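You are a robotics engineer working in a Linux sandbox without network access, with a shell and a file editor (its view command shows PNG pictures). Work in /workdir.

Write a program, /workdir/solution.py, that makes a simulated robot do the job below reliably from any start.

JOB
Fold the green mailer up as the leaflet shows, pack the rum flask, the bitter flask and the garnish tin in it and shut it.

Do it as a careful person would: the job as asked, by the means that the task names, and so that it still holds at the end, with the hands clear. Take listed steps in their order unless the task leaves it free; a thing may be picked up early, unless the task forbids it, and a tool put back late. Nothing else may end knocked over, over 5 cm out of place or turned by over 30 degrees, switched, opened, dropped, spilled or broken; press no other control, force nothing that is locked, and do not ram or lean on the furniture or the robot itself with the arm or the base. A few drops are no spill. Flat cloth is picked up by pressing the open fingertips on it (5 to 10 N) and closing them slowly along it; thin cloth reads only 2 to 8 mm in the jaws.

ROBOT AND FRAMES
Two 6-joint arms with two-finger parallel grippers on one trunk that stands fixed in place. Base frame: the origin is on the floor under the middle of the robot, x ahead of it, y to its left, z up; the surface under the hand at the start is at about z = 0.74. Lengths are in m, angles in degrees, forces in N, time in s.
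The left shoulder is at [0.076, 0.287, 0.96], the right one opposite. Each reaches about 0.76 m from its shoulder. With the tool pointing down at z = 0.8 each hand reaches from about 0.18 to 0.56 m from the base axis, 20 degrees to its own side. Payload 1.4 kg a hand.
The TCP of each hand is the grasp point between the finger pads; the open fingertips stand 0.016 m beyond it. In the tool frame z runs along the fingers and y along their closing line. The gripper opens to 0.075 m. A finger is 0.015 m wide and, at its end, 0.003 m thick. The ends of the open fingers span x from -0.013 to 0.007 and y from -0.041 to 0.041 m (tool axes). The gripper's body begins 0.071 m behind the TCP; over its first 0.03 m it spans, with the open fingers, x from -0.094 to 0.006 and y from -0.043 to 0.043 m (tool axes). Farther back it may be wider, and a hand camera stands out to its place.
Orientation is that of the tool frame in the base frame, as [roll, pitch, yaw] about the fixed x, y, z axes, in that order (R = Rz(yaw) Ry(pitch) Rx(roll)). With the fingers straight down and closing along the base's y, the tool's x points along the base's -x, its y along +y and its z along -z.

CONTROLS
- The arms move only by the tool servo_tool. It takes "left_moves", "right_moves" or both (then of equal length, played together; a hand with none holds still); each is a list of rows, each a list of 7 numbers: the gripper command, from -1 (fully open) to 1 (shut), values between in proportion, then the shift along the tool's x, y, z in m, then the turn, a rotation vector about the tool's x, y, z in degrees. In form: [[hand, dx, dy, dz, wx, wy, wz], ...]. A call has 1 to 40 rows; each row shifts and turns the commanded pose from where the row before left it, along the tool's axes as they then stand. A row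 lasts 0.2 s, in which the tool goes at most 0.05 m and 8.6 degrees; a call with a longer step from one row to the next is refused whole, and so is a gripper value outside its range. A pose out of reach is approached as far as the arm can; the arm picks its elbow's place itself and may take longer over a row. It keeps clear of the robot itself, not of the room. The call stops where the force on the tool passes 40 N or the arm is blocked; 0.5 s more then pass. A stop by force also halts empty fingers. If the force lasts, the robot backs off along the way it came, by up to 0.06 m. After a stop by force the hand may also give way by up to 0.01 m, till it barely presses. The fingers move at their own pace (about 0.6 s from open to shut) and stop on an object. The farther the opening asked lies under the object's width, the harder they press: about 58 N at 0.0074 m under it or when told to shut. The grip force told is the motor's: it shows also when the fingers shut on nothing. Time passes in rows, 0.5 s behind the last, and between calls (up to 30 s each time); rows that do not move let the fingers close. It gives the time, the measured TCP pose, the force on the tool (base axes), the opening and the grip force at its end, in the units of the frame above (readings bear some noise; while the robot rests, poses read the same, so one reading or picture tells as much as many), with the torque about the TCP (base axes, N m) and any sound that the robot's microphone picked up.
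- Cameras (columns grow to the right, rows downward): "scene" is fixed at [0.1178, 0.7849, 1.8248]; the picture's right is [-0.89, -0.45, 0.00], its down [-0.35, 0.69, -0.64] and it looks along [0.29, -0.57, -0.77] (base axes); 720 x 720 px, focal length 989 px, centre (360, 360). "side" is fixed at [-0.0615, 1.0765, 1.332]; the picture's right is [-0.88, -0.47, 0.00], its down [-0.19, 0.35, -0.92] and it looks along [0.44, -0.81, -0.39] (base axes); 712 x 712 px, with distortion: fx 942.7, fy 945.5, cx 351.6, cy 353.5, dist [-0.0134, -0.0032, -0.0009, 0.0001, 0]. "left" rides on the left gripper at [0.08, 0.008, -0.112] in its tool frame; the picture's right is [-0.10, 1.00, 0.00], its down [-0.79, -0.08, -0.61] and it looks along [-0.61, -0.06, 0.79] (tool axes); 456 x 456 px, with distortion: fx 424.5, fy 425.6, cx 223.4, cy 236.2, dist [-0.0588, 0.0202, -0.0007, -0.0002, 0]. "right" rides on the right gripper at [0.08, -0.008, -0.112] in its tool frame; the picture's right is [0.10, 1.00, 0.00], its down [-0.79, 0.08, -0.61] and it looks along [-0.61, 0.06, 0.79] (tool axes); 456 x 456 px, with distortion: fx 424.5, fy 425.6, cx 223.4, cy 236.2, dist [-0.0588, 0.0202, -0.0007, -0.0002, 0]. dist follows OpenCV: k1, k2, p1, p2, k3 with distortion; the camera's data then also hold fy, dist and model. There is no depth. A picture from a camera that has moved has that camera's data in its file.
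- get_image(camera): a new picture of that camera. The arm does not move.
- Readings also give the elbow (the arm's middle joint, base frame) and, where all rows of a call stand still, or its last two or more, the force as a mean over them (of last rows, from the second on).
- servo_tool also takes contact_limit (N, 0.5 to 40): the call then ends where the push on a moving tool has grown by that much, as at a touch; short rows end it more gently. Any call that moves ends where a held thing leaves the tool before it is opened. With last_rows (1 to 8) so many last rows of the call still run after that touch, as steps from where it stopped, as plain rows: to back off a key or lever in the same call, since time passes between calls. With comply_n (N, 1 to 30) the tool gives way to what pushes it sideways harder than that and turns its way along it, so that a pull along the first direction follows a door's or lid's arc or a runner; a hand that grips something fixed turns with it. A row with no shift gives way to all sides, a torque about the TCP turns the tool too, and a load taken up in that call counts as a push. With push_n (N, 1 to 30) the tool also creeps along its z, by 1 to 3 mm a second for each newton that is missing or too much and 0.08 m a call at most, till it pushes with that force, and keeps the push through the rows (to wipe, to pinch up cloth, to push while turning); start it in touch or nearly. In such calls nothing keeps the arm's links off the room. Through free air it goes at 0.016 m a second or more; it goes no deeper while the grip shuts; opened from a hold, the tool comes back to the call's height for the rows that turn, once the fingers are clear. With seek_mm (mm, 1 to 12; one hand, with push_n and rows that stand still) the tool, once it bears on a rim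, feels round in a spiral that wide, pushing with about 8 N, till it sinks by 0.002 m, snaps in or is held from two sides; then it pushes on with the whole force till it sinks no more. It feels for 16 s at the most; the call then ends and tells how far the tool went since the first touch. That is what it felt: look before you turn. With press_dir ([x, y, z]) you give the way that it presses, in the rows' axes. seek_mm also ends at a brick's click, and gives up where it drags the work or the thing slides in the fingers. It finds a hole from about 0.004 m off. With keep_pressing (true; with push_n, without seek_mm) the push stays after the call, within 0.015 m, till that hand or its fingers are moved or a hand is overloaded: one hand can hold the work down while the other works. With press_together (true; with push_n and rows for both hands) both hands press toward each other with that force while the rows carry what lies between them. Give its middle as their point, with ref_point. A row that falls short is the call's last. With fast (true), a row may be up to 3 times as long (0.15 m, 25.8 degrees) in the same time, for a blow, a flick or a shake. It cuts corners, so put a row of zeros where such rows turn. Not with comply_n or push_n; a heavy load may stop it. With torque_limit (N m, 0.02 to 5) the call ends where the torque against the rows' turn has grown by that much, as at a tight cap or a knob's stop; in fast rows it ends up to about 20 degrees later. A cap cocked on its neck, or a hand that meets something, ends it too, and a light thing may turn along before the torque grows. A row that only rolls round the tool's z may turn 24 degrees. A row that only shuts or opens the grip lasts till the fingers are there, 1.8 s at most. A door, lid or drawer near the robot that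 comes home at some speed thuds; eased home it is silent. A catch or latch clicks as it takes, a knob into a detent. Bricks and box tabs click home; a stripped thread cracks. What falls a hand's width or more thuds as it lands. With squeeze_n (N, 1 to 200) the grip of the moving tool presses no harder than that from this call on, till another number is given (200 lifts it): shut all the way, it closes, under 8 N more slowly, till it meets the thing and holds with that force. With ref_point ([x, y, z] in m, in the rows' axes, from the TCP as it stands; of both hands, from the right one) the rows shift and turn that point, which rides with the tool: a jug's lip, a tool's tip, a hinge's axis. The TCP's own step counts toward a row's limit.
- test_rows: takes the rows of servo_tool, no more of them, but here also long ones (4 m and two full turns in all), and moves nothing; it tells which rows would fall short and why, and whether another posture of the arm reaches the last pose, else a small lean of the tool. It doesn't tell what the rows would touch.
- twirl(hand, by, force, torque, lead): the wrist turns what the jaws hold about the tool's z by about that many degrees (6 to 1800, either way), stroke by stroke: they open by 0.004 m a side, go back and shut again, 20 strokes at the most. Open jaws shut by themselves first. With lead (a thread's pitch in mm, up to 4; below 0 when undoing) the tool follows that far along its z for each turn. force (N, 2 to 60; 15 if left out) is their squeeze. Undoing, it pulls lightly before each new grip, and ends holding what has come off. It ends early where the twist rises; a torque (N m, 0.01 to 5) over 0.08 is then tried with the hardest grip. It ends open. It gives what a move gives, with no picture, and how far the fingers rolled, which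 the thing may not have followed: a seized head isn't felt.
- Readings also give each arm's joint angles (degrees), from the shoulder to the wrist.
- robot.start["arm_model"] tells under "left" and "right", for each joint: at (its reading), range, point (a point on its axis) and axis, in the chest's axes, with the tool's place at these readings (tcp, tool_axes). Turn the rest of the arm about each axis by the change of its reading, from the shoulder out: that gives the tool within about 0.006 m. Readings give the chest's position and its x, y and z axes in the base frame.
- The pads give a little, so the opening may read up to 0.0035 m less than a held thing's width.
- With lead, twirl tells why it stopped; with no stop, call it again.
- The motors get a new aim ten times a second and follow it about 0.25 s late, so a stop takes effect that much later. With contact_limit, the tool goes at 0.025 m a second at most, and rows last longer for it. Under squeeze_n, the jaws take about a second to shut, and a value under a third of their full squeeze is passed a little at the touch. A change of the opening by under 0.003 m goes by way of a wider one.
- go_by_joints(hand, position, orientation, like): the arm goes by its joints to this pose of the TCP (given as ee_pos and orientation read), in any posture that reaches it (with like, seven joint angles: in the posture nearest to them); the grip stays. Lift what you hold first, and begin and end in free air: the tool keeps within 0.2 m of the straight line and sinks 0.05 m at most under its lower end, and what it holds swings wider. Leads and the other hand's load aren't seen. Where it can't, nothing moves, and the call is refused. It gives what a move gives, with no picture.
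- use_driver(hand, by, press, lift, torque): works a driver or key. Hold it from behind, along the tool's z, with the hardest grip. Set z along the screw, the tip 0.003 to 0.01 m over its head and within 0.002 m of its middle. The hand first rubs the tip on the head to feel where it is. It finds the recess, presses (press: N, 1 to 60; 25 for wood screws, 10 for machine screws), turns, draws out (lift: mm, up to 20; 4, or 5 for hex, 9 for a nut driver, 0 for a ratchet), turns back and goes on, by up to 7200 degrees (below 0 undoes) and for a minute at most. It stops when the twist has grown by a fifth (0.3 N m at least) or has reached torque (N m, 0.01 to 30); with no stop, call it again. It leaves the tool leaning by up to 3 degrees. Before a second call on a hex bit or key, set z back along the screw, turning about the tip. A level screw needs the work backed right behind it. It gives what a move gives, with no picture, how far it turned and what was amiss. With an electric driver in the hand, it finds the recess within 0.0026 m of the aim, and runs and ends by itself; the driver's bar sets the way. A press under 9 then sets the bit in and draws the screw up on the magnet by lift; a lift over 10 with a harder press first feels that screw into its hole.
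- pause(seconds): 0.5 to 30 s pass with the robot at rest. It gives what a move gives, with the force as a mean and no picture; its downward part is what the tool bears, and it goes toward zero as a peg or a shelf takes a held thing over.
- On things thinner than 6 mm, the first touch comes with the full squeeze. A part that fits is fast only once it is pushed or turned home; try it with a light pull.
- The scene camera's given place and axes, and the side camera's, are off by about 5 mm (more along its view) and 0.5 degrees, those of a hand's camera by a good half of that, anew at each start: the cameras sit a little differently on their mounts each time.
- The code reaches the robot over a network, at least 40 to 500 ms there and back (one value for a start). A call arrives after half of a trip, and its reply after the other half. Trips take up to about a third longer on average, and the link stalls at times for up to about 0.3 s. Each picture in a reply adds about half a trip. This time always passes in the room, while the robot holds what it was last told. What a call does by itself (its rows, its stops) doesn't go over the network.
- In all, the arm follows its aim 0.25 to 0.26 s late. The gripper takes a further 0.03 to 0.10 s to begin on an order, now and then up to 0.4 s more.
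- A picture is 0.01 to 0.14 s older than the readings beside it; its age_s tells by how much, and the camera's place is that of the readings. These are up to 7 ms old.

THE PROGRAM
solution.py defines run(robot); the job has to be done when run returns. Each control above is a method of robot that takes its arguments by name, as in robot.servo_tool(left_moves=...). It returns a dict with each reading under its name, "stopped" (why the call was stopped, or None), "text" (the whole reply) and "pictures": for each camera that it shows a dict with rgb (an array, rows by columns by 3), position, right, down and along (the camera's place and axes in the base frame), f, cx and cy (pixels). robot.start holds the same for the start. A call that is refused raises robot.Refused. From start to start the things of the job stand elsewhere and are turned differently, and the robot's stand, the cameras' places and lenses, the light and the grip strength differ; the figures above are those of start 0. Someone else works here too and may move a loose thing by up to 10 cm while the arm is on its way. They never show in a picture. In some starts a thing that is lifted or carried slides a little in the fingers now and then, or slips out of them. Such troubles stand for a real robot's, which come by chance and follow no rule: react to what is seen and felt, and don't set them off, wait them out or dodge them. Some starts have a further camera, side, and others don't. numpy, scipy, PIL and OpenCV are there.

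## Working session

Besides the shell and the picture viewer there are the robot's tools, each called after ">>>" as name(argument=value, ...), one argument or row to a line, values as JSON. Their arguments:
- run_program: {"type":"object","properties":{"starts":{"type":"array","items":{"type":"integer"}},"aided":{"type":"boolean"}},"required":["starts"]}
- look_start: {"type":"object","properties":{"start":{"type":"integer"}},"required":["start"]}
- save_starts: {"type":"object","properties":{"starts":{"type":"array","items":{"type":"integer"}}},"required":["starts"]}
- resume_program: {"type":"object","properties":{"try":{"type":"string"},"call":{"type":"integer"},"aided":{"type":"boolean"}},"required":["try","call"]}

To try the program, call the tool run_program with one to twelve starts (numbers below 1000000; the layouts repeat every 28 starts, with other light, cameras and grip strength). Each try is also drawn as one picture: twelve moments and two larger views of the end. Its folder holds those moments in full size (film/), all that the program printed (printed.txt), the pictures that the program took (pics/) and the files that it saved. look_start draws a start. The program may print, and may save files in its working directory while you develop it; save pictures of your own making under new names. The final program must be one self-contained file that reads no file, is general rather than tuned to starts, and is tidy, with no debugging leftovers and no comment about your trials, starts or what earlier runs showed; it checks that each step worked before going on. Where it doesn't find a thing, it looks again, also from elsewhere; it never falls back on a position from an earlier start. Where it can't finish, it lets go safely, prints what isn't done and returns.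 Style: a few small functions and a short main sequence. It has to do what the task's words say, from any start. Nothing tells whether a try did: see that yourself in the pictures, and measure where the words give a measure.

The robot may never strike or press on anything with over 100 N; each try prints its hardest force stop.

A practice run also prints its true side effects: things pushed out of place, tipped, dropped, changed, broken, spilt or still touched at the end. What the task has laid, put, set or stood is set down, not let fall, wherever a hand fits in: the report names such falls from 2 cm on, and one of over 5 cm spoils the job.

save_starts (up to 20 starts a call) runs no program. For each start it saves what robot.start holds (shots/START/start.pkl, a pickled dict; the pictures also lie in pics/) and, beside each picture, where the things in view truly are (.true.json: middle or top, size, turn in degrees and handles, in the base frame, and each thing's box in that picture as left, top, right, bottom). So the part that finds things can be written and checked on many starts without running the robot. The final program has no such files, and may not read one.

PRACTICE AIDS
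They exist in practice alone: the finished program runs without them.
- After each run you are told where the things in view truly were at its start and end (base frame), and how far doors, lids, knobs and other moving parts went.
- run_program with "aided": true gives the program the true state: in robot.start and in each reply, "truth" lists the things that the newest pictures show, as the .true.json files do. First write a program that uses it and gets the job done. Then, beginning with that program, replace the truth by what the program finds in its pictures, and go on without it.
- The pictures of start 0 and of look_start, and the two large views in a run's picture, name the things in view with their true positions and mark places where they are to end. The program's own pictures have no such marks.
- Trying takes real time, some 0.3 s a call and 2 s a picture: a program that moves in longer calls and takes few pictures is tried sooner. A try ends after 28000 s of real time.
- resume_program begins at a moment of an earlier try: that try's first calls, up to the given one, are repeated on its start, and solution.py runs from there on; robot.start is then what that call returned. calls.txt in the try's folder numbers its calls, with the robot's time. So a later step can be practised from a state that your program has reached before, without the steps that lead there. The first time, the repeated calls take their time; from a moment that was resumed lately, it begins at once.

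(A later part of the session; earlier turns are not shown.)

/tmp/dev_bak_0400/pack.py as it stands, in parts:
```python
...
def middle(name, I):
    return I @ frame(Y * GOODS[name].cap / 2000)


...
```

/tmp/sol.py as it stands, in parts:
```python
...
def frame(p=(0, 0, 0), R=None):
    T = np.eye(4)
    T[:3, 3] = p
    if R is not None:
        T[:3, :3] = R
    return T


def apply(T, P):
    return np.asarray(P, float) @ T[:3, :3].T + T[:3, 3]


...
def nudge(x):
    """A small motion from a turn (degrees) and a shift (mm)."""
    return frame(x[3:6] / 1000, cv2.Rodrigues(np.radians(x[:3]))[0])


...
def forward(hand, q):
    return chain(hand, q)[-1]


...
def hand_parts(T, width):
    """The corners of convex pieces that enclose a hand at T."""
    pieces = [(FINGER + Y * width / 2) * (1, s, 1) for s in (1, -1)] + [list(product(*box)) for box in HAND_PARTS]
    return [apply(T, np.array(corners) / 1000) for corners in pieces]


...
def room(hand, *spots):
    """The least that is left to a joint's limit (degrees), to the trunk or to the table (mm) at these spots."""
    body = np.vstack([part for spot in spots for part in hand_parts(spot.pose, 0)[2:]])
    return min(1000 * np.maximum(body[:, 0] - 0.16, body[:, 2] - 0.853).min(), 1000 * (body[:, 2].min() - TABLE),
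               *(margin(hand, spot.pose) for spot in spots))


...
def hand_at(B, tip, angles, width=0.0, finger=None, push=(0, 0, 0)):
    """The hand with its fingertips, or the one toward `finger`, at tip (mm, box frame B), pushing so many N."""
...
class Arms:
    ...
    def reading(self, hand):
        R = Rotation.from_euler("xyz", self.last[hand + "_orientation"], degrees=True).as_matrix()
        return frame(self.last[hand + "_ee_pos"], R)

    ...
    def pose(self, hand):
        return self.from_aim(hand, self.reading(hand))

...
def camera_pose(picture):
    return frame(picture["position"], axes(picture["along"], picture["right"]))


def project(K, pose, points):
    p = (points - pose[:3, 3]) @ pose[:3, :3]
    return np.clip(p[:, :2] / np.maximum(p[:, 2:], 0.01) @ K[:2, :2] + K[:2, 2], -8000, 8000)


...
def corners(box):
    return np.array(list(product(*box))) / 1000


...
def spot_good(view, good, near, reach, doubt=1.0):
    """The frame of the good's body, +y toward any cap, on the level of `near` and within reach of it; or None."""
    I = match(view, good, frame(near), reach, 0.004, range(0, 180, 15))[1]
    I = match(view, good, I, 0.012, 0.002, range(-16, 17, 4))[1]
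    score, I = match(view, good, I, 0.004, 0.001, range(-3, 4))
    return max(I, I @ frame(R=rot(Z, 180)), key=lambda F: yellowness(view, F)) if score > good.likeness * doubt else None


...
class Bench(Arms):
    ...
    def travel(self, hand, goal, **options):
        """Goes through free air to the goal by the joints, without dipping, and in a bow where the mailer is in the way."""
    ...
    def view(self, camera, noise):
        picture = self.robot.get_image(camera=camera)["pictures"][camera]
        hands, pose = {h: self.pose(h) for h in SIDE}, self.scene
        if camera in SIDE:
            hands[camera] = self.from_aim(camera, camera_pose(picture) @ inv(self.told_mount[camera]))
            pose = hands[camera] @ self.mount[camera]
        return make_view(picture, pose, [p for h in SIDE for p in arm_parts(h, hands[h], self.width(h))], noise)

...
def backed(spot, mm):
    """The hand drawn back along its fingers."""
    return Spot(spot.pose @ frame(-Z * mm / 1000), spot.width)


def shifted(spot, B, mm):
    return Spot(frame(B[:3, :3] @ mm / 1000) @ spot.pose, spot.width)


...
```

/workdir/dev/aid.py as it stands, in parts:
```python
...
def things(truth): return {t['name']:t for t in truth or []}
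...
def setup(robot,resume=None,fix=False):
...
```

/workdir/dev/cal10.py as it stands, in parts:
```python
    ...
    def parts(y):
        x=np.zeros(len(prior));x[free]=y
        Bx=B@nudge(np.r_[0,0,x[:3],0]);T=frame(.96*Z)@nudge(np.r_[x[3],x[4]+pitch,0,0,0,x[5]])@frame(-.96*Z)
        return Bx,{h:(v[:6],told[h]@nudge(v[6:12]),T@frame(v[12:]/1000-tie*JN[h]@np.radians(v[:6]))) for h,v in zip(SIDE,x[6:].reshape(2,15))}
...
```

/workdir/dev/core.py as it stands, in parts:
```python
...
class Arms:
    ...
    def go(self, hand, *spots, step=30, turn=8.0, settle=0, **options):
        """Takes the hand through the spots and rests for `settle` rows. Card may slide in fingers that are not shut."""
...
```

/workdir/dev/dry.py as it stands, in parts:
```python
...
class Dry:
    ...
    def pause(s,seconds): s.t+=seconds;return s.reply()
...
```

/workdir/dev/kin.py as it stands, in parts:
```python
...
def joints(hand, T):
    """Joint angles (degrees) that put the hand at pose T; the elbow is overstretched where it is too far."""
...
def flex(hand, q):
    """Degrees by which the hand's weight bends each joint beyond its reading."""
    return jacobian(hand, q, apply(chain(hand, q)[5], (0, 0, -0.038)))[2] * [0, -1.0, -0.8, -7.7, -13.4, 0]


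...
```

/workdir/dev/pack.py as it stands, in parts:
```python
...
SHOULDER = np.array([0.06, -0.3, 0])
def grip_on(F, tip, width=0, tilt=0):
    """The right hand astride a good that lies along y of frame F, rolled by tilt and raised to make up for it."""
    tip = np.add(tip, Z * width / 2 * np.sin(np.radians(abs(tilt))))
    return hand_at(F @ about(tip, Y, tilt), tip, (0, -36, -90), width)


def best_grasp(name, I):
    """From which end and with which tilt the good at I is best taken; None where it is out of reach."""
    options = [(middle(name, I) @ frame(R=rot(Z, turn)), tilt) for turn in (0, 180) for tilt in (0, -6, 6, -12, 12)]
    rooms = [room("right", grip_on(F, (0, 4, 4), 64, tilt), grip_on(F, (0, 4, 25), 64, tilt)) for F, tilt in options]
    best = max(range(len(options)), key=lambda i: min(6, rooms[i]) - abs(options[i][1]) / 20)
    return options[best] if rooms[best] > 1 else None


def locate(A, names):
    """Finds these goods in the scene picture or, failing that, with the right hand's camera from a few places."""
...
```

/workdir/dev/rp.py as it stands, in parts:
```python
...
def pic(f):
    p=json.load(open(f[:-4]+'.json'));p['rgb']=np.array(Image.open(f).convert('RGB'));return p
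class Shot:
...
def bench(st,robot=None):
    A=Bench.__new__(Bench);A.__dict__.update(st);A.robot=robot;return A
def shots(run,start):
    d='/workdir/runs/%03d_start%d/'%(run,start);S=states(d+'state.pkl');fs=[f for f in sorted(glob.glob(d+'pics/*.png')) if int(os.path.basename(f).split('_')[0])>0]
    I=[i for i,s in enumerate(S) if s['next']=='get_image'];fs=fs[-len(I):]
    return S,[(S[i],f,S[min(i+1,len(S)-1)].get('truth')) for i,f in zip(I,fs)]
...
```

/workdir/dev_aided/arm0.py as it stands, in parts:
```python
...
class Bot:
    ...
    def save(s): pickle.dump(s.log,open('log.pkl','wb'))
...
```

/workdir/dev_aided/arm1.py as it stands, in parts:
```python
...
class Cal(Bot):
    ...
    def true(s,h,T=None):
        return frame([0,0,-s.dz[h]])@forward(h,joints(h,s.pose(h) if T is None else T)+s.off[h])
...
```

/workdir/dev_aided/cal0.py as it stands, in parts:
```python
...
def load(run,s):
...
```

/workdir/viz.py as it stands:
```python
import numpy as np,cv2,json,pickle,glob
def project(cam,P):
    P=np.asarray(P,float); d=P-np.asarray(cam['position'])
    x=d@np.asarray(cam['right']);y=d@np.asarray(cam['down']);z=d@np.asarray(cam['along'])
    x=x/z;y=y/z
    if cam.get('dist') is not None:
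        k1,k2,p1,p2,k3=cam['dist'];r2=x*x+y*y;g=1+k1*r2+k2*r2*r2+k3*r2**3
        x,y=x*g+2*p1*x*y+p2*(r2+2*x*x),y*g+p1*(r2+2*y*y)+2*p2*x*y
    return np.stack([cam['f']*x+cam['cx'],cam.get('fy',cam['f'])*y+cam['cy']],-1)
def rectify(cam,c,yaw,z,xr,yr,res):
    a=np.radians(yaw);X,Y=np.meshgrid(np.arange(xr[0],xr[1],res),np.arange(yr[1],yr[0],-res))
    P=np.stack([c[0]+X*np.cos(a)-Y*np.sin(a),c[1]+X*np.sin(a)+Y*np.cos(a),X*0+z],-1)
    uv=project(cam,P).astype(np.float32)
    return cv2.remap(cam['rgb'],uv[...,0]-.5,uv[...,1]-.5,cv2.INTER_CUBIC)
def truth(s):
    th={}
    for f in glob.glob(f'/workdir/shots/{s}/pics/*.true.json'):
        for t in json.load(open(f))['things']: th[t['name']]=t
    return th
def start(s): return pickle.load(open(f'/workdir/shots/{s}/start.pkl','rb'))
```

```bash
cd /workdir; grep -n "^#5[01][0-9]\|^#52[0-9]" runs/067_start23/log.txt | cut -c1-200 | sed -n 1,24p; grep -n "^ *51[0-3]" runs/067_start23/calls.txt | cut -c1-200; ls runs/067_start23/pics | tail -30 | head -12; cat dev/rp.py
```

```text
349:#500 stow:86 r[201 -22 92]e[1 -2 -3]F[1 -1 -1]w41.7 box[-3 -4 0|0 0 -1] 
350:#501 stow:87 r[55 6 27]e[0 -2 -1]F[-1 1 1]w41.7 box[-3 -4 0|0 0 -1] 
351:#502 stow:88 r[55 6 13]e[0 -2 0]F[1 -2 2]w41.7 box[-2 -4 -1|0 -1 -1] 
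352:#503 stow:91 r[57 7 14]e[2 -1 2]F[1 -1 1]w45.6 box[-2 -4 -1|0 -1 -1] 
353:#504 stow:94 r[200 -21 99]e[0 -1 -1]F[-2 6 -1]w48.4 box[-3 -4 0|0 0 0] 
354:#505 pack:114 r[323 -289 185]e[1 0 0]F[1 2 0]w74.5 box[-3 -4 0|0 0 -1] 
357:#511 fetch:70 r[275 31 90]e[-2 7 0]F[2 -8 -1]w74.5 box[-2 -4 0|0 0 -1] 
360:#513 get_clear:20 l[-350 53 184]e[0 0 0]F[1 0 0]w74.9 box[-2 -4 0|0 0 -1] 
361:#514 get_clear:21 l[-366 54 274]e[1 1 2]F[-2 2 2]w74.9 box[-2 -4 0|0 0 0] 
362:#515 get_clear:20 r[274 36 91]e[0 3 -1]F[-1 5 0]w74.5 box[-2 -4 0|0 0 0] 
363:#516 get_clear:21 r[245 29 172]e[0 -1 0]F[-1 8 2]w74.5 box[-2 -4 0|0 0 -1] 
364:#517  l[-349 53 185]e[0 -1 1]F[0 0 1]w74.9 box[-2 -4 0|0 0 -1] 
365:#518  r[323 -290 185]e[1 -1 -1]F[1 2 1]w74.5 box[-2 -4 0|0 0 -1] 
369:#527 fetch:70 r[276 28 89]e[0 6 -1]F[2 -10 -2]w74.5 box[-3 -5 0|0 0 -1] 
372:#529 get_clear:20 l[-350 51 184]e[0 -1 0]F[1 3 1]w74.9 box[-3 -4 0|0 0 -1] 
510:510 1055.8 s get_image
511:511 1065.7 s servo_tool
512:512 1065.8 s get_image
513:513 1067.6 s servo_tool
587_left.json
587_left.png
588_right.json
588_right.png
590_right.json
590_right.png
597_scene.json
597_scene.png
598_left.json
598_left.png
599_right.json
599_right.png
"""Replay helpers: the views of a logged run."""
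import sys,json,time;sys.path[:0]=['/workdir','/workdir/dev']
from aid import *
from PIL import Image
def pic(f):
    p=json.load(open(f[:-4]+'.json'));p['rgb']=np.array(Image.open(f).convert('RGB'));return p
class Shot:
    def __init__(s,p): s.p=p
    def get_image(s,camera): return {'pictures':{camera:s.p}}
def bench(st,robot=None):
    A=Bench.__new__(Bench);A.__dict__.update(st);A.robot=robot;return A
def shots(run,start):
    d='/workdir/runs/%03d_start%d/'%(run,start);S=states(d+'state.pkl');fs=[f for f in sorted(glob.glob(d+'pics/*.png')) if int(os.path.basename(f).split('_')[0])>0]
    I=[i for i,s in enumerate(S) if s['next']=='get_image'];fs=fs[-len(I):]
    return S,[(S[i],f,S[min(i+1,len(S)-1)].get('truth')) for i,f in zip(I,fs)]
def view(st,f,noise=(.2,1),**over):
    return bench(st|over,Shot(pic(f))).view(f.split('_')[-1][:-4],noise)
```

```bash
cd /workdir; cat > /tmp/s23.py <<'E'
import sys;sys.path[:0]=['/workdir','/workdir/dev']
from rp import *
S,sh=shots(67,23)
for st,f,tr in sh:
    if 505<st['calls']<530 and 'right' in f:
        p=pic(f);print(st['calls'],f,p.get('age_s'),np.round(st['last']['right_joint angles'],0),np.round(p['position'],3))
        print(st['last']['text'][:600])
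        print(gap(st['aim']['right'],bench(st).reading('right')).round(1))
E
python3 /tmp/s23.py
```

```text
506 /workdir/runs/067_start23/pics/537_right.png 0.034 [ -3. -14.   0. 126.  58.  61. -79.] [ 0.274 -0.393  0.998]
clock: 1054.2
left_ee_pos: [0.2577, 0.4796, 0.9384]
left_orientation: [-177.6, 21.6, 119.9]
left_wrist_force: [0.2, -0.4, 0.6]
left_torque: [-0.03, 0.02, 0.04]
left_gripper_width: 0.0749
left_finger_force: 0.0
left_joint angles: [-46.0, 4.6, 0.0, 108.4, 75.7, 70.0, -108.1]
left_elbow: [0.0875, 0.3277, 1.2238]
right_ee_pos: [0.3012, -0.2717, 0.942]
right_orientation: [-174.5, 30.1, -100.7]
right_wrist_force: [2.3, 0.7, 0.2]
right_torque: [-0.01, 0.01, 0.0]
right_gripper_width: 0.0745
right_finger_force: 0.0
right_joint angles: [-3.4, -14.4, 0.0, 126.3, 57.7, 61.1, -78.6]
right_elbow: [0.0119, -
[-0.1  0.1  0.   0.8 -0.9 -0.4]
509 /workdir/runs/067_start23/pics/540_right.png 0.032 [ -3. -14.   0. 126.  58.  61. -79.] [ 0.274 -0.393  0.998]
clock: 1054.2
left_ee_pos: [0.2577, 0.4796, 0.9384]
left_orientation: [-177.6, 21.6, 119.9]
left_wrist_force: [0.2, -0.4, 0.6]
left_torque: [-0.03, 0.02, 0.04]
left_gripper_width: 0.0749
left_finger_force: 0.0
left_joint angles: [-46.0, 4.6, 0.0, 108.4, 75.7, 70.0, -108.1]
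left_elbow: [0.0875, 0.3277, 1.2238]
right_ee_pos: [0.3012, -0.2717, 0.942]
right_orientation: [-174.5, 30.1, -100.7]
right_wrist_force: [2.3, 0.7, 0.2]
right_torque: [-0.01, 0.01, 0.0]
right_gripper_width: 0.0745
right_finger_force: 0.0
right_joint angles: [-3.4, -14.4, 0.0, 126.3, 57.7, 61.1, -78.6]
right_elbow: [0.0119, -
[-0.1  0.1  0.   0.8 -0.9 -0.4]
511 /workdir/runs/067_start23/pics/542_right.png 0.029 [ 35.  69.   0.  29.  78. 126. 101.] [0.472 0.067 0.89 ]
clock: 1065.7
left_ee_pos: [0.2578, 0.4796, 0.9384]
left_orientation: [-177.6, 21.6, 119.9]
left_wrist_force: [-0.5, 0.3, -0.4]
left_mean force: [0.07, -0.21, 0.1]
left_torque: [0.0, 0.0, 0.02]
left_gripper_width: 0.0749
left_finger_force: 0.1
left_joint angles: [-46.0, 4.6, 0.0, 108.4, 75.7, 70.0, -108.1]
left_elbow: [0.0875, 0.3277, 1.2238]
right_ee_pos: [0.5439, -0.0443, 0.8483]
right_orientation: [166.8, 34.6, 107.9]
right_wrist_force: [-5.8, -5.7, -1.1]
right_mean force: [-4.79, -4.58, -0.18]
right_torque: [0.17, -0.2, 0.0]
right_gripper_width: 0.0745
right_finger_force: 0.0
right_joint a
[-1.4  0.6  1.   1.9  6.8 -0.8]
520 /workdir/runs/067_start23/pics/551_right.png 0.053 [ -4. -14.   0. 126.  58.  61. -79.] [ 0.274 -0.394  0.997]
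clock: 1083.7
left_ee_pos: [0.2573, 0.4784, 0.9381]
left_orientation: [-177.6, 21.5, 120.1]
left_wrist_force: [0.5, -0.8, -0.2]
left_torque: [-0.02, 0.04, 0.02]
left_gripper_width: 0.0749
left_finger_force: 0.0
left_joint angles: [-45.9, 4.3, 0.0, 108.9, 75.4, 70.0, -107.7]
left_elbow: [0.0859, 0.33, 1.2234]
right_ee_pos: [0.3004, -0.2719, 0.9412]
right_orientation: [-175.0, 30.2, -100.8]
right_wrist_force: [2.3, 0.4, 1.0]
right_torque: [-0.03, 0.03, -0.04]
right_gripper_width: 0.0745
right_finger_force: 0.1
right_joint angles: [-3.6, -14.1, 0.0, 126.2, 58.0, 60.9, -78.9]
right_elbow: [0.0172,
[-0.5  0.1  0.2  1.5 -0.1  0. ]
522 /workdir/runs/067_start23/pics/553_right.png 0.024 [ -4. -14.   0. 126.  58.  61. -79.] [ 0.274 -0.394  0.997]
clock: 1083.7
left_ee_pos: [0.2573, 0.4784, 0.9381]
left_orientation: [-177.6, 21.5, 120.1]
left_wrist_force: [0.5, -0.8, -0.2]
left_torque: [-0.02, 0.04, 0.02]
left_gripper_width: 0.0749
left_finger_force: 0.0
left_joint angles: [-45.9, 4.3, 0.0, 108.9, 75.4, 70.0, -107.7]
left_elbow: [0.0859, 0.33, 1.2234]
right_ee_pos: [0.3004, -0.2719, 0.9412]
right_orientation: [-175.0, 30.2, -100.8]
right_wrist_force: [2.3, 0.4, 1.0]
right_torque: [-0.03, 0.03, -0.04]
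right_gripper_width: 0.0745
right_finger_force: 0.1
right_joint angles: [-3.6, -14.1, 0.0, 126.2, 58.0, 60.9, -78.9]
right_elbow: [0.0172,
[-0.5  0.1  0.2  1.5 -0.1  0. ]
525 /workdir/runs/067_start23/pics/556_right.png 0.045 [ -4. -14.   0. 126.  58.  61. -79.] [ 0.274 -0.394  0.997]
clock: 1083.7
left_ee_pos: [0.2573, 0.4784, 0.9381]
left_orientation: [-177.6, 21.5, 120.1]
left_wrist_force: [0.5, -0.8, -0.2]
left_torque: [-0.02, 0.04, 0.02]
left_gripper_width: 0.0749
left_finger_force: 0.0
left_joint angles: [-45.9, 4.3, 0.0, 108.9, 75.4, 70.0, -107.7]
left_elbow: [0.0859, 0.33, 1.2234]
right_ee_pos: [0.3004, -0.2719, 0.9412]
right_orientation: [-175.0, 30.2, -100.8]
right_wrist_force: [2.3, 0.4, 1.0]
right_torque: [-0.03, 0.03, -0.04]
right_gripper_width: 0.0745
right_finger_force: 0.1
right_joint angles: [-3.6, -14.1, 0.0, 126.2, 58.0, 60.9, -78.9]
right_elbow: [0.0172,
[-0.5  0.1  0.2  1.5 -0.1  0. ]
527 /workdir/runs/067_start23/pics/558_right.png 0.037 [ 34.  69.   0.  29.  78. 127. 101.] [0.472 0.066 0.889]
clock: 1099.0
left_ee_pos: [0.2574, 0.4785, 0.9381]
left_orientation: [-177.6, 21.5, 120.1]
left_wrist_force: [-0.7, -1.3, -0.2]
left_mean force: [-0.4, -0.33, 0.55]
left_torque: [0.01, 0.02, 0.03]
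left_gripper_width: 0.0749
left_finger_force: 0.1
left_joint angles: [-45.9, 4.3, 0.0, 108.8, 75.4, 70.0, -107.7]
left_elbow: [0.0859, 0.33, 1.2234]
right_ee_pos: [0.5437, -0.0463, 0.8473]
right_orientation: [167.2, 34.9, 108.2]
right_wrist_force: [-7.4, -6.6, -2.0]
right_mean force: [-4.75, -4.33, -0.1]
right_torque: [0.13, -0.14, 0.04]
right_gripper_width: 0.0745
right_finger_force: 0.0
right_join
[-1.2  0.4  0.7  1.   5.6  0.9]
```

```bash
cd /workdir; cat >> /tmp/s23.py <<'E'
import cv2
ims=[]
for st,f,tr in sh:
    if st['calls'] in(511,527,494):
        A=bench(st,Shot(pic(f)));v=A.view('right',None);im=v.rgb.copy();t=things(S[0]['truth'])
        for n in GOODS:
            if n in A.goods:
                I=A.goods[n]
                for c,b in GOODS[n].parts[:1]:
                    cv2.polylines(im,[cv2.convexHull(project(v.K,v.pose,apply(I,corners(b))).astype(np.int32))],True,(0,0,255),1)
        ims.append(im)
        print(st['calls'],v.pose.round(3),A.goods['garnish tin'].round(3), things(tr).get('garnish tin'))
Image.fromarray(np.hstack(ims)).save('/tmp/m.png')
E
python3 /tmp/s23.py | tail -26
```

```text
right_torque: [0.13, -0.14, 0.04]
right_gripper_width: 0.0745
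right_finger_force: 0.0
right_join
[-1.2  0.4  0.7  1.   5.6  0.9]
494 [[-0.935 -0.147 -0.323  0.533]
 [-0.351  0.248  0.903 -0.29 ]
 [-0.053  0.958 -0.283  0.883]
 [ 0.     0.     0.     1.   ]] [[ 0.914 -0.407  0.     0.566]
 [ 0.407  0.914  0.    -0.097]
 [ 0.     0.     1.     0.75 ]
 [ 0.     0.     0.     1.   ]] {'name': 'garnish tin', 'centre': [0.569, -0.098, 0.759], 'size': [0.048, 0.085, 0.018], 'yaw': 23.0, 'tilt': 0, 'foot_top_z': [0.75, 0.768]}
511 [[ 0.875  0.068  0.48   0.481]
 [ 0.478 -0.281 -0.832  0.058]
 [ 0.078  0.957 -0.279  0.886]
 [ 0.     0.     0.     1.   ]] [[ 0.914 -0.407  0.     0.566]
 [ 0.407  0.914  0.    -0.097]
 [ 0.     0.     1.     0.75 ]
 [ 0.     0.     0.     1.   ]] {'name': 'garnish tin', 'centre': [0.569, -0.098, 0.759], 'size': [0.048, 0.085, 0.018], 'yaw': 23.0, 'tilt': 0, 'foot_top_z': [0.75, 0.768]}
527 [[ 0.874  0.071  0.48   0.482]
 [ 0.48  -0.275 -0.833  0.056]
 [ 0.073  0.959 -0.275  0.885]
 [ 0.     0.     0.     1.   ]] [[ 0.914 -0.407  0.     0.566]
 [ 0.407  0.914  0.    -0.097]
 [ 0.     0.     1.     0.75 ]
 [ 0.     0.     0.     1.   ]] {'name': 'garnish tin', 'centre': [0.569, -0.098, 0.759], 'size': [0.048, 0.085, 0.018], 'yaw': 23.0, 'tilt': 0, 'foot_top_z': [0.75, 0.768]}
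```

View /tmp/m.png

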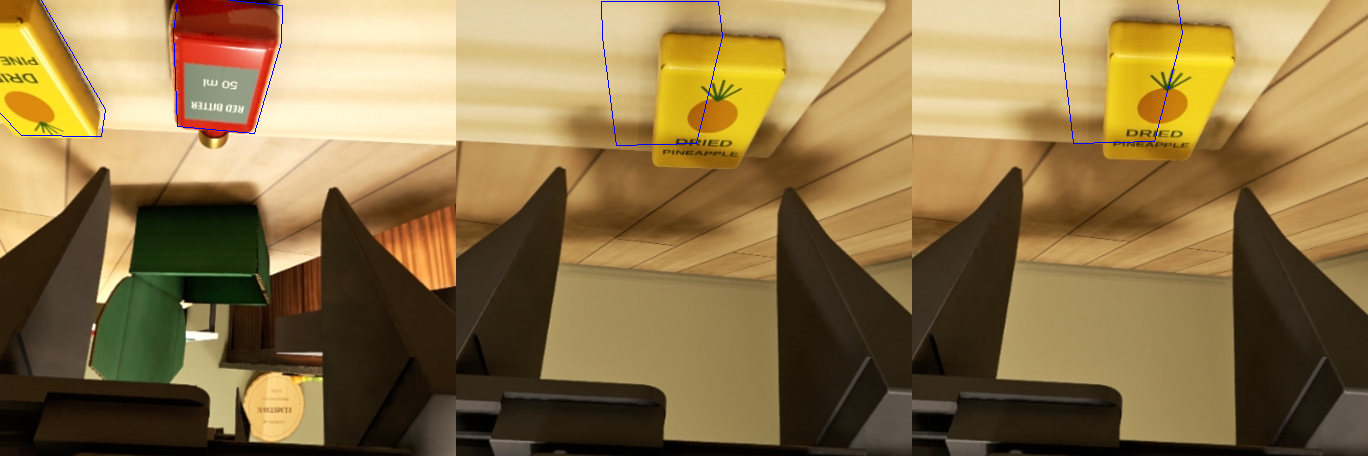

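```bash
cd /workdir; head -3 runs/067_start23/log.txt; sed -n 47,114p dev/kin.py; cat > /tmp/s23b.py <<'E'
import sys;sys.path[:0]=['/workdir','/workdir/dev']
from rp import *
S,sh=shots(67,23)
for st,f,tr in sh:
    if 'right' in f and (st['calls']<60 or st['calls'] in(477,494,511,527)):
        A=bench(st);q=joints('right',A.reading('right'));print(st['calls'],q.round(),np.round(st['last']['right_joint angles']),flex('right',q).round(1))
E
python3 /tmp/s23b.py
```

```text
moved [ 0.   0.  -0.1 -0.4  0.   0. ] 0.99 425 [12, 12]
adjust [-0.  -4.4 -1.4  0.1  0.2] [  0.4   0.5   0.2  -3.2   1.1  -0.1  -0.4  -0.1  -0.1   1.8  -0.3  -4.6 -14.8   1.8   4.9] [-0.   0.2 -0.8  4.6 -0.5  1.8 -0.1  0.1  0.1  1.1  0.5  2.5 15.8 -2.1 -4.3] rms 1.18
world [ 0.   0.  -0.  -3.5  2.   0. ] 139.8
X, Y, Z = np.eye(3)


def joints(hand, T):
    """Joint angles (degrees) that put the hand at pose T; the elbow is overstretched where it is too far."""
    s = SIDE[hand]
    R = T[:3, :3]
    w = T[:3, 3] - R @ [0.044, 0, 0.1663] - [0.06, 0.3 * s, 0.96]
    q1 = np.arctan2(w[1], w[0])
    R = rot(Z, -np.degrees(q1)) @ R
    z = R[:, 2]
    q5 = np.arcsin(np.clip(z[1], -1, 1))
    pitch = np.arctan2(-z[0], -z[2])
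    r = np.hypot(w[0], w[1]) - 0.02 + 0.074 * np.sin(pitch)
    h = w[2] + 0.074 * np.cos(pitch)
    a, b, d = 0.264, np.hypot(0.245, 0.06), np.hypot(r, h)
    over, d = max(0.0, d - a - b + 1e-6), np.clip(d, 0.05, a + b - 1e-6)
    q2 = np.arctan2(r, h) - np.arccos((a * a + d * d - b * b) / (2 * a * d))
    q3 = np.pi - np.arccos((a * a + b * b - d * d) / (2 * a * b)) + np.arctan2(0.06, 0.245) - 10 * over
    q4 = pitch - q2 - q3 + np.pi
    M = (rot(Y, np.degrees(pitch)) @ rot(X, np.degrees(q5))).T @ R
    q6 = np.arctan2(-M[1, 0], -M[0, 0])
    q = np.degrees([-s * q1, q2, q3, q4, s * q5, s * q6])
    q[4] += 90
    return q


def margin(hand, T):
    """Degrees left to the nearest joint limit at pose T (negative: out of reach)."""
    q = joints(hand, T)
    return float(min((q - LOW).min(), (HIGH - q).min(), (q[2] - 20) / 2))


def chain(hand, q):
    """Frames of the six joints and of the TCP at joint angles q."""
    s = SIDE[hand]
    steps = [((0.06, 0.3 * s, 0.96), Z, -s * q[0]), ((0.02, 0, 0), Y, q[1]), ((0, 0, 0.264), Y, q[2] - 90),
             ((0.245, 0, 0.06), Y, q[3] - 90), ((0, 0, -0.074), X, s * (q[4] - 90)), ((0, 0, 0), Z, s * q[5])]
    T, out = np.eye(4), []
    for p, a, deg in steps:
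        T = T @ frame(p, rot(a, deg))
        out.append(T)
    return out + [T @ frame((-0.044, 0, -0.1663), np.diag([-1.0, 1, -1]))]


def forward(hand, q):
    return chain(hand, q)[-1]


def jacobian(hand, q, point):
    """How a point of the hand (base frame) moves and turns with each joint, per radian."""
    s = SIDE[hand]
    columns = []
    for F, axis in zip(chain(hand, q), (-s * Z, Y, Y, Y, s * X, s * Z)):
        a = F[:3, :3] @ axis
        columns.append(np.r_[np.cross(a, point - F[:3, 3]), a])
    return np.array(columns).T


def flex(hand, q):
    """Degrees by which the hand's weight bends each joint beyond its reading."""
    return jacobian(hand, q, apply(chain(hand, q)[5], (0, 0, -0.038)))[2] * [0, -1.0, -0.8, -7.7, -13.4, 0]


def gap(A, B):
    """The turn (degrees) and shift (mm) from frame A to frame B, in A's axes."""
    D = inv(A) @ B
    return np.r_[turn_of(D[:3, :3]), D[:3, 3] * 1000]
32 [  42.   34.   82.   24.   80. -111.] [  42.   34.    0.   82.   24.   80. -111.] [0.  0.5 0.3 0.6 0.1 0. ]
34 [  56.    9.  121.    9.  104. -101.] [  56.    9.    0.  121.    9.  104. -101.] [ 0.   0.3  0.2  0.6 -0.1 -0. ]
36 [ 68.  41.  77.  27. 127. -89.] [ 68.  42.   0.  77.  27. 127. -89.] [ 0.   0.5  0.2  0.5 -0.2  0. ]
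38 [ 38.  12. 102.  40.  82. -67.] [ 38.  12.   0. 102.  40.  82. -67.] [ 0.   0.3  0.2  0.4  0.1 -0. ]
40 [ 45.  42.  55.  70.  87. -61.] [ 45.  42.   0.  54.  70.  87. -61.] [0.  0.5 0.2 0.2 0.  0. ]
42 [ 44.  66.  33.  71.  73. -13.] [ 44.  67.   0.  33.  72.  73. -13.] [ 0.   0.5  0.2  0.1  0.1 -0. ]
44 [ 69.  66.  38.  71. 122.  14.] [ 69.  66.   0.  38.  71. 122.  14.] [ 0.   0.5  0.2  0.1 -0.3  0. ]
46 [43. 43. 82. 32. 69. 37.] [43. 43.  0. 82. 32. 69. 37.] [ 0.   0.5  0.2  0.3  0.2 -0. ]
48 [21. 49. 66. 68. 33. 45.] [21. 49.  0. 66. 68. 33. 45.] [ 0.   0.4  0.2 -0.   0.4 -0. ]
50 [58. 39. 60. 68. 90. 51.] [58. 39.  0. 60. 68. 90. 52.] [ 0.   0.4  0.2  0.2 -0.  -0. ]
52 [ 44.  11. 118.  14.  67.  89.] [ 44.  11.   0. 118.  14.  67.  89.] [0.  0.3 0.2 0.5 0.2 0. ]
54 [ 62.  41.  84.  29. 107. 105.] [ 62.  41.   0.  84.  29. 107. 105.] [ 0.   0.5  0.2  0.4 -0.1 -0. ]
477 [   7.   29.  102.   55.   56. -110.] [   7.   28.    0.  102.   55.   56. -110.] [ 0.   0.3  0.2 -0.1  0.3 -0. ]
494 [  10.   44.   77.   60.   55. -100.] [  10.   44.    0.   76.   60.   55. -100.] [ 0.   0.4  0.2 -0.   0.3  0. ]
511 [ 35.  69.  28.  78. 127. 101.] [ 35.  69.   0.  29.  78. 126. 101.] [ 0.   0.5  0.2  0.1 -0.3  0. ]
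527 [ 34.  69.  29.  78. 127. 101.] [ 34.  69.   0.  29.  78. 127. 101.] [ 0.   0.5  0.2  0.1 -0.3  0. ]
```

```bash
cd /workdir; cat > /tmp/s23c.py <<'E'
import sys;sys.path[:0]=['/workdir','/workdir/dev']
from rp import *
import viz
print({k:v for k,v in viz.truth(23).items() if 'mailer' not in k})
S,sh=shots(67,23)
for st,f,tr in sh:
    if 'right' in f and st['calls'] in(494,511,527,543):
        p=pic(f);A=bench(st);print(st['calls'],f,np.round(p['position'],3),np.round(p['along'],3),(A.reading('right')@A.told_mount['right'])[:3,2:].T.round(3),p['age_s'])
        print(st['last']['text'][-500:])
E
python3 /tmp/s23c.py; sed -n 508,516p runs/067_start23/calls.txt; ls runs/067_start23/pics | sed -n '/^53[5-9]\|^54[0-9]/p' | grep png
```

```text
{'rum flask': {'name': 'rum flask', 'centre': [0.396, -0.161, 0.76], 'size': [0.042, 0.088, 0.02], 'yaw': 20.0, 'tilt': 0, 'foot_top_z': [0.75, 0.77]}, 'bitter flask': {'name': 'bitter flask', 'centre': [0.482, -0.13, 0.76], 'size': [0.042, 0.088, 0.02], 'yaw': 16.0, 'tilt': 0, 'foot_top_z': [0.75, 0.77]}, 'garnish tin': {'name': 'garnish tin', 'centre': [0.569, -0.098, 0.759], 'size': [0.048, 0.085, 0.018], 'yaw': 23.0, 'tilt': 0, 'foot_top_z': [0.75, 0.768], 'box': [-15, 252, 12, 294]}}
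494 /workdir/runs/067_start23/pics/525_right.png [ 0.535 -0.287  0.886] [-0.318  0.899 -0.301] [[-0.318  0.9   -0.299]
 [ 0.535 -0.288  0.886]] 0.047
pos: [0.4931, -0.1654, 0.8411]
right_orientation: [-174.1, 35.0, -69.1]
right_wrist_force: [-2.8, 0.1, 0.5]
right_mean force: [-3.66, -0.01, 0.11]
right_torque: [-0.01, -0.03, -0.01]
right_gripper_width: 0.0746
right_finger_force: 0.1
right_joint angles: [9.5, 44.2, 0.0, 76.5, 60.2, 54.6, -99.8]
right_elbow: [0.261, -0.2692, 1.151]
right joints allow a turn about the tool's z of: [220.0, -10.0]
chest position: [0.0, -0.0002, 0.9599]
chest axes: [[1.0, 0.0, 0.0], [0.0, 1.0, 0.0], [0.0, 0.0, 1.0]]
511 /workdir/runs/067_start23/pics/542_right.png [0.472 0.067 0.89 ] [ 0.513 -0.813 -0.276] [[ 0.512 -0.814 -0.276]
 [ 0.475  0.067  0.89 ]] 0.029
_pos: [0.5439, -0.0443, 0.8483]
right_orientation: [166.8, 34.6, 107.9]
right_wrist_force: [-5.8, -5.7, -1.1]
right_mean force: [-4.79, -4.58, -0.18]
right_torque: [0.17, -0.2, 0.0]
right_gripper_width: 0.0745
right_finger_force: 0.0
right_joint angles: [34.6, 69.0, 0.0, 28.9, 77.8, 126.5, 101.2]
right_elbow: [0.2779, -0.1489, 1.0541]
right joints allow a turn about the tool's z of: [10.0, 0.0]
chest position: [0.0, -0.0002, 0.9599]
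chest axes: [[1.0, 0.0, 0.0], [0.0, 1.0, 0.0], [0.0, 0.0, 1.0]]
527 /workdir/runs/067_start23/pics/558_right.png [0.472 0.066 0.889] [ 0.513 -0.814 -0.271] [[ 0.512 -0.815 -0.273]
 [ 0.474  0.065  0.889]] 0.037
pos: [0.5437, -0.0463, 0.8473]
right_orientation: [167.2, 34.9, 108.2]
right_wrist_force: [-7.4, -6.6, -2.0]
right_mean force: [-4.75, -4.33, -0.1]
right_torque: [0.13, -0.14, 0.04]
right_gripper_width: 0.0745
right_finger_force: 0.0
right_joint angles: [34.5, 69.0, 0.0, 29.1, 77.8, 126.7, 100.9]
right_elbow: [0.2801, -0.1502, 1.0558]
right joints allow a turn about the tool's z of: [10.0, 0.0]
chest position: [0.0, -0.0002, 0.9599]
chest axes: [[1.0, 0.0, 0.0], [0.0, 1.0, 0.0], [0.0, 0.0, 1.0]]
543 /workdir/runs/067_start23/pics/574_right.png [0.473 0.066 0.889] [ 0.512 -0.813 -0.277] [[ 0.512 -0.813 -0.278]
 [ 0.475  0.065  0.89 ]] 0.032
_ee_pos: [0.5446, -0.0455, 0.8474]
right_orientation: [166.9, 34.5, 108.0]
right_wrist_force: [-7.0, -6.6, -1.1]
right_mean force: [-4.9, -4.55, 0.51]
right_torque: [0.16, -0.2, 0.0]
right_gripper_width: 0.0745
right_finger_force: 0.2
right_joint angles: [34.4, 69.1, 0.0, 28.8, 77.7, 126.4, 100.9]
right_elbow: [0.2813, -0.148, 1.0539]
right joints allow a turn about the tool's z of: [10.0, 0.0]
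chest position: [0.0, -0.0002, 0.9599]
chest axes: [[1.0, 0.0, 0.0], [0.0, 1.0, 0.0], [0.0, 0.0, 1.0]]
508 1055.3 s get_image
509 1055.5 s get_image
510 1055.8 s get_image
511 1065.7 s servo_tool
512 1065.8 s get_image
513 1067.6 s servo_tool
514 1069.7 s servo_tool
515 1071.1 s servo_tool
516 1073.2 s servo_tool
536_scene.png
537_right.png
538_scene.png
539_left.png
540_right.png
542_right.png
549_scene.png
```

```bash
cd /workdir; cat > /tmp/s23d.py <<'E'
import sys;sys.path[:0]=['/workdir','/workdir/dev']
from rp import *
S,sh=shots(67,23);ims=[]
for st,f,tr in sh:
    if 'right' in f and st['calls'] in(511,527,543):
        A=bench(st,Shot(pic(f)));v=A.view('right',None);im=v.rgb.copy()
        F=frame((.482,-.13,.75),rot(Z,20));P=apply(F,np.array([(-.145,-.06,0),(.145,-.06,0),(.145,.06,0),(0.05,.06,0)]))
        cv2.polylines(im,[project(v.K,v.pose,P).astype(np.int32)],False,(255,0,0),1)
        for h in hand_parts(A.pose('right'),75)[:2]: 
            for p in project(v.K,v.pose,h): cv2.circle(im,tuple(int(x) for x in p),2,(0,255,0),-1)
        ims.append(im);print(things(tr).get('garnish tin'))
Image.fromarray(np.hstack(ims)).save('/tmp/m.png')
E
python3 /tmp/s23d.py; tail -12 runs/067_start23/printed.txt
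```

```text
{'name': 'garnish tin', 'centre': [0.569, -0.098, 0.759], 'size': [0.048, 0.085, 0.018], 'yaw': 23.0, 'tilt': 0, 'foot_top_z': [0.75, 0.768]}
{'name': 'garnish tin', 'centre': [0.569, -0.098, 0.759], 'size': [0.048, 0.085, 0.018], 'yaw': 23.0, 'tilt': 0, 'foot_top_z': [0.75, 0.768]}
{'name': 'garnish tin', 'centre': [0.569, -0.098, 0.759], 'size': [0.048, 0.085, 0.018], 'yaw': 23.0, 'tilt': 0, 'foot_top_z': [0.75, 0.768]}
While trying to pack the goods: the garnish tin has moved.
While trying to pack the goods: the garnish tin has moved.
While trying to pack the goods: the garnish tin has moved.
While trying to pack the goods: the garnish tin has moved.
While trying to pack the goods: the garnish tin has moved.
TROUBLE 14 could not pack the goods
```

View /tmp/m.png

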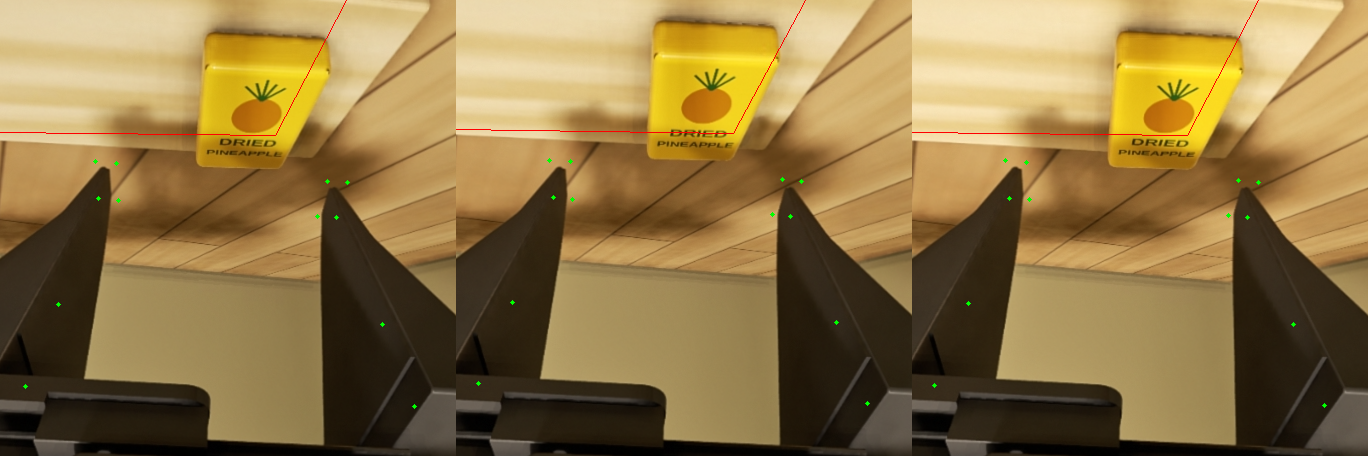

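```bash
cd /workdir; cat >> /tmp/s23d.py <<'E'
for st,f,tr in sh:
    if 'right' in f and st['calls']==511:
        A=bench(st,Shot(pic(f)));v=A.view('right',None);W=st['W']
        T=W@frame((.569,-.098,.768),rot(Z,23));P=apply(T,np.array([(-.024,.0425,0),(.024,.0425,0),(.024,-.0425,0),(-.024,-.0425,0)]))
        print(project(v.K,v.pose,P).round())
        px=np.array([(202,66),(332,68),(283,169),(196,166)])
        q=joints('right',A.reading('right'));E=lambda d:A.root['right']@forward('right',q+A.offsets['right']+flex('right',q)+d)@A.mount['right']
        for j in range(6):
            r=least_squares(lambda x:(project(v.K,E(np.eye(6)[j]*x[0]),P)-px).ravel(),[0.]);print(j,r.x.round(1),r.fun.round())
        r=least_squares(lambda x:(project(v.K,frame(x/1000)@v.pose,P)-px).ravel(),[0.,0,0]);print(r.x.round(1),r.fun.round())
        r=least_squares(lambda x:(project(v.K,v.pose@nudge(np.r_[x,0,0,0]),P)-px).ravel(),[0.,0,0]);print(r.x.round(1),r.fun.round())
        print(gap(camera_pose(pic(f)),v.pose).round(1), A.root['right'][:3,3])
E
python3 /tmp/s23d.py | tail -14
```

```text
{'name': 'garnish tin', 'centre': [0.569, -0.098, 0.759], 'size': [0.048, 0.085, 0.018], 'yaw': 23.0, 'tilt': 0, 'foot_top_z': [0.75, 0.768]}
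[[146.  34.]
 [272.  35.]
 [241. 143.]
 [157. 145.]]
0 [1.8] [-56.  -5. -70.  -5. -51. -12. -44.  -8.]
1 [2.7] [-37.  16. -34.  18. -26.  11. -26.  13.]
2 [4.4] [-3.  1. -1.  7. -4.  3. -4.  3.]
3 [4.2] [ -1. -44.  -3. -37.  -4. -28.  -2. -29.]
4 [-4.4] [-49.   8. -63.   7. -41.   6. -34.  10.]
5 [-17.7] [ 12. -45.  -5.  -6. -38. -18. -32. -37.]
[-17.6 -11.1 -17.1] [ 2.  1.  0. -2. -3. -2. -1.  3.]
[ 3.3 -4.7 -6.2] [ 1. -6. -6.  2.  1.  4.  5.  1.]
[-0.  -2.2 -2.6  3.  -0.3 13.1] [ 0.02619255 -0.00098286 -0.00403164]
```

```bash
cd /workdir; cat > solution.py <<'E'
import sys;sys.path[:0]=['/workdir/dev','/workdir']
from aid import *
from pack import *
def run(robot):
    A=setup(robot);locate(A,GOODS);name='garnish tin'
    F,tilt=best_grasp(name,A.goods[name]);S=backed(grip_on(F,(0,4,20),75,tilt),70)
    def see(tag):
        v=A.view('right',None);I=spot_good(v,GOODS[name],A.goods[name][:3,3],.05,.3)
        print(tag,np.round(A.last['right_joint angles']),gap(A.aim['right'],A.reading('right')).round(1),np.round(A.last['right_wrist_force']),None if I is None else ((I-A.goods[name])[:2,3]*1000).round())
    A.travel('right',S,settle=2);see('arrive')
    A.last=A.robot.pause(seconds=2);see('later')
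    for d in(10,20,40,60,20,0):
        A.go('right',shifted(S,np.eye(4),np.array([-.82,-.57,0])*d),settle=2,step=10);see(d)
E
```

```text
(no output)
```

>>> run_program(
  starts=[23],
  aided=true,
)

```text
start 23: the program ran to its end; ended at 171 s after 76 calls; force stops 0; side effects: none; picture: runs/068_start23/film.png
truly, at the start (base frame, m): green mailer middle [0.43, 0.259, 0.741], turned -86.0 degrees; rum flask middle [0.396, -0.161, 0.76], turned 20.0 degrees; green mailer inside top [0.434, 0.259, 0.743], turned -86.0 degrees; bitter flask middle [0.482, -0.13, 0.76], turned 16.0 degrees; garnish tin middle [0.569, -0.098, 0.759], turned 23.0 degrees; green mailer front wall middle [0.342, 0.253, 0.741], turned to 0.0 degrees (shut 90.0, open 0.0); green mailer right front ear middle [0.353, 0.133, 0.741], turned to -0.0 degrees (shut 90.0, open 0.0); green mailer left front ear middle [0.334, 0.372, 0.741], turned to -0.0 degrees (shut 90.0, open 0.0); green mailer right outer wall middle [0.44, 0.13, 0.741], turned to -0.0 degrees (shut 90.0, open 0.0); green mailer right wall top middle [0.442, 0.095, 0.741], turned to 0.0 degrees (shut 90.0, open 0.0); green mailer left outer wall middle [0.42, 0.389, 0.741], turned to -0.0 degrees (shut 90.0, open 0.0); green mailer back wall middle [0.518, 0.266, 0.741], turned to -0.0 degrees (shut 90.0, open 0.0); green mailer right inner wall middle [0.445, 0.061, 0.741], turned to 0.0 degrees (shut 90.0, open 0.0); green mailer left wall top middle [0.417, 0.424, 0.741], turned to 0.0 degrees (shut 90.0, open 0.0); green mailer right back ear middle [0.525, 0.146, 0.741], turned to 0.0 degrees (shut 90.0, open 0.0); green mailer left back ear middle [0.507, 0.385, 0.741], turned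 to 0.0 degrees (shut 90.0, open 0.0)
truly, at the end (base frame, m): green mailer middle [0.43, 0.259, 0.741], turned -86.0 degrees; rum flask middle [0.396, -0.161, 0.76], turned 20.0 degrees; green mailer inside top [0.434, 0.259, 0.743], turned -86.0 degrees; bitter flask middle [0.482, -0.13, 0.76], turned 16.0 degrees; garnish tin middle [0.569, -0.098, 0.759], turned 23.0 degrees; goods board middle [0.482, -0.13, 0.745], turned -70.0 degrees; green mailer right inner wall middle [0.445, 0.061, 0.741], turned to 0.0 degrees (shut 90.0, open 0.0); green mailer right wall top middle [0.442, 0.095, 0.741], turned to 0.0 degrees (shut 90.0, open 0.0); green mailer right back ear middle [0.525, 0.146, 0.741], turned to 0.0 degrees (shut 90.0, open 0.0); green mailer right outer wall middle [0.44, 0.13, 0.741], turned to -0.0 degrees (shut 90.0, open 0.0); green mailer right lid wing middle [0.613, 0.162, 0.741], turned to 0.0 degrees (shut 90.0, open 0.0); green mailer right front ear middle [0.353, 0.133, 0.741], turned to -0.0 degrees (shut 90.0, open 0.0); green mailer left front ear middle [0.334, 0.372, 0.741], turned to -0.0 degrees (shut 90.0, open 0.0); green mailer back wall middle [0.518, 0.266, 0.741], turned to -0.0 degrees (shut 90.0, open 0.0); green mailer lid middle [0.604, 0.272, 0.741], turned to -0.0 degrees (shut 90.0, open 0.0); green mailer left inner wall middle [0.415, 0.458, 0.741], turned to 0.0 degrees (shut 90.0, open 0.0)
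truly, parts that move: green mailer front wall turns from 90 (shut) to 0 (open) degrees: 0 at the start, 0 to 0 on the way, 0 at the end; green mailer right front ear turns from 90 (shut) to 0 (open) degrees: -0 at the start, -0 to -0 on the way, -0 at the end; green mailer left front ear turns from 90 (shut) to 0 (open) degrees: -0 at the start, -0 to -0 on the way, -0 at the end; green mailer right outer wall turns from 90 (shut) to 0 (open) degrees: -0 at the start, -0 to -0 on the way, -0 at the end; green mailer right wall top turns from 90 (shut) to 0 (open) degrees: 0 at the start, 0 to 0 on the way, 0 at the end; green mailer left outer wall turns from 90 (shut) to 0 (open) degrees: -0 at the start, -0 to -0 on the way, -0 at the end; green mailer back wall turns from 90 (shut) to 0 (open) degrees: -0 at the start, -0 to -0 on the way, -0 at the end; green mailer right inner wall turns from 90 (shut) to 0 (open) degrees: 0 at the start, 0 to 0 on the way, 0 at the end
arrive [ 34.  68.   0.  30.  78. 126. 101.] [-0.   0.4 -0.1  0.9 -0.9  2.8] [ 6.  4. -1.] [25. -6.]
later [ 34.  68.   0.  30.  78. 126. 101.] [-0.3  0.4  0.1  0.1  0.4  1.7] [-2. -0. -2.] [6. 1.]
10 [ 34.  63.   0.  41.  74. 126. 101.] [ 0.1  0.4 -0.1 -1.3 -0.9  0.3] [ 5.  4. -0.] [2. 1.]
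20 [ 34.  59.   0.  49.  70. 126. 101.] [ 0.3  0.3 -0.2 -0.5 -1.7  2.2] [5. 4. 0.] [2. 0.]
40 [ 34.  52.   0.  62.  64. 126. 101.] [ 0.2  0.3 -0.1 -0.3 -1.4  1.3] [ 3.  3. -0.] [1. 0.]
60 [ 34.  47.   0.  71.  60. 126. 101.] [ 0.2  0.3 -0.1 -0.4 -1.2  0.8] [3. 2. 0.] [1. 0.]
20 [ 34.  58.   0.  50.  69. 126. 101.] [-0.2  0.4  0.1 -0.5  0.2  0.3] [-4. -4. -1.] [0. 1.]
0 [ 34.  68.   0.  30.  78. 126. 101.] [-1.   0.5  0.6 -0.9  4.  -1.6] [-7. -6. -1.] [19. -3.]
```

```bash
cd /workdir; cat > /tmp/far2.py <<'E'
import sys;sys.path[:0]=['/workdir','/workdir/dev']
from pack import *
import viz
for s in range(28):
    t=viz.truth(s);o=[]
    for n in GOODS:
        if n not in t: o.append(n[0]+'?');continue
        I=frame((*t[n]['centre'][:2],.75),rot(Z,t[n]['yaw']))@frame(-Y*GOODS[n].cap/2000)
        if not best_grasp(n,I):
            M=middle(n,I);width=GOODS[n].width
            F=max((M @ frame(R=rot(Z, turn)) for turn in (90, -90)), key=lambda F: F[:3, 1] @ (M[:3, 3] - SHOULDER))
            hook = lambda y, z, lean, camera: hand_at(F, (0, width / 2 + y, z), (0, -lean, camera))
            ang=max(product(range(30, 71, 5), (0, -180)), key=lambda a: min(3, room("right", hook(22, 8, *a))) - a[0] / 50)
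            d=(M[:3,3]-SHOULDER)[:2];b=np.degrees(np.arctan2(d[1],d[0]))
            o.append('%s %s r%.3f bearing %.0f yaw %.0f %s room %.0f'%(n[0],np.round(t[n]['centre'][:2],3),norm(d),b,t[n]['yaw'],ang,room('right',hook(22,8,*ang))))
    if o: print(s,*o,sep=' | ')
E
python3 /tmp/far2.py; grep -l "pull:" runs/0[56]*/log.txt; grep -n "board" runs/067_start19/printed.txt | head -2; python3 - <<'E'
import json,glob
for f in sorted(glob.glob('/workdir/shots/19/*/*scene.true.json')+glob.glob('/workdir/shots/19/*scene.true.json')):
    for t in json.load(open(f)):
        if 'mailer' not in str(t): print(t)
E
```

```text
0 | g [ 0.682 -0.159] r0.638 bearing 13 yaw 7 (40, 0) room 8
10 | r [ 0.667 -0.275] r0.608 bearing 2 yaw -171 (30, 0) room 12
19 | r [ 0.752 -0.112] r0.717 bearing 15 yaw 179 (60, -180) room -1 | b [ 0.66 -0.11] r0.629 bearing 18 yaw 175 (30, -180) room 3
21 | r [ 0.67  -0.257] r0.612 bearing 4 yaw 176 (30, -180) room 10
22 | r [ 0.667 -0.187] r0.617 bearing 11 yaw 180 (30, -180) room 8
27 | r [ 0.693 -0.122] r0.658 bearing 16 yaw -145 (40, 0) room 8
runs/064_start10/log.txt
runs/064_start21/log.txt
runs/064_start22/log.txt
runs/067_start19/log.txt
time_s
things
```

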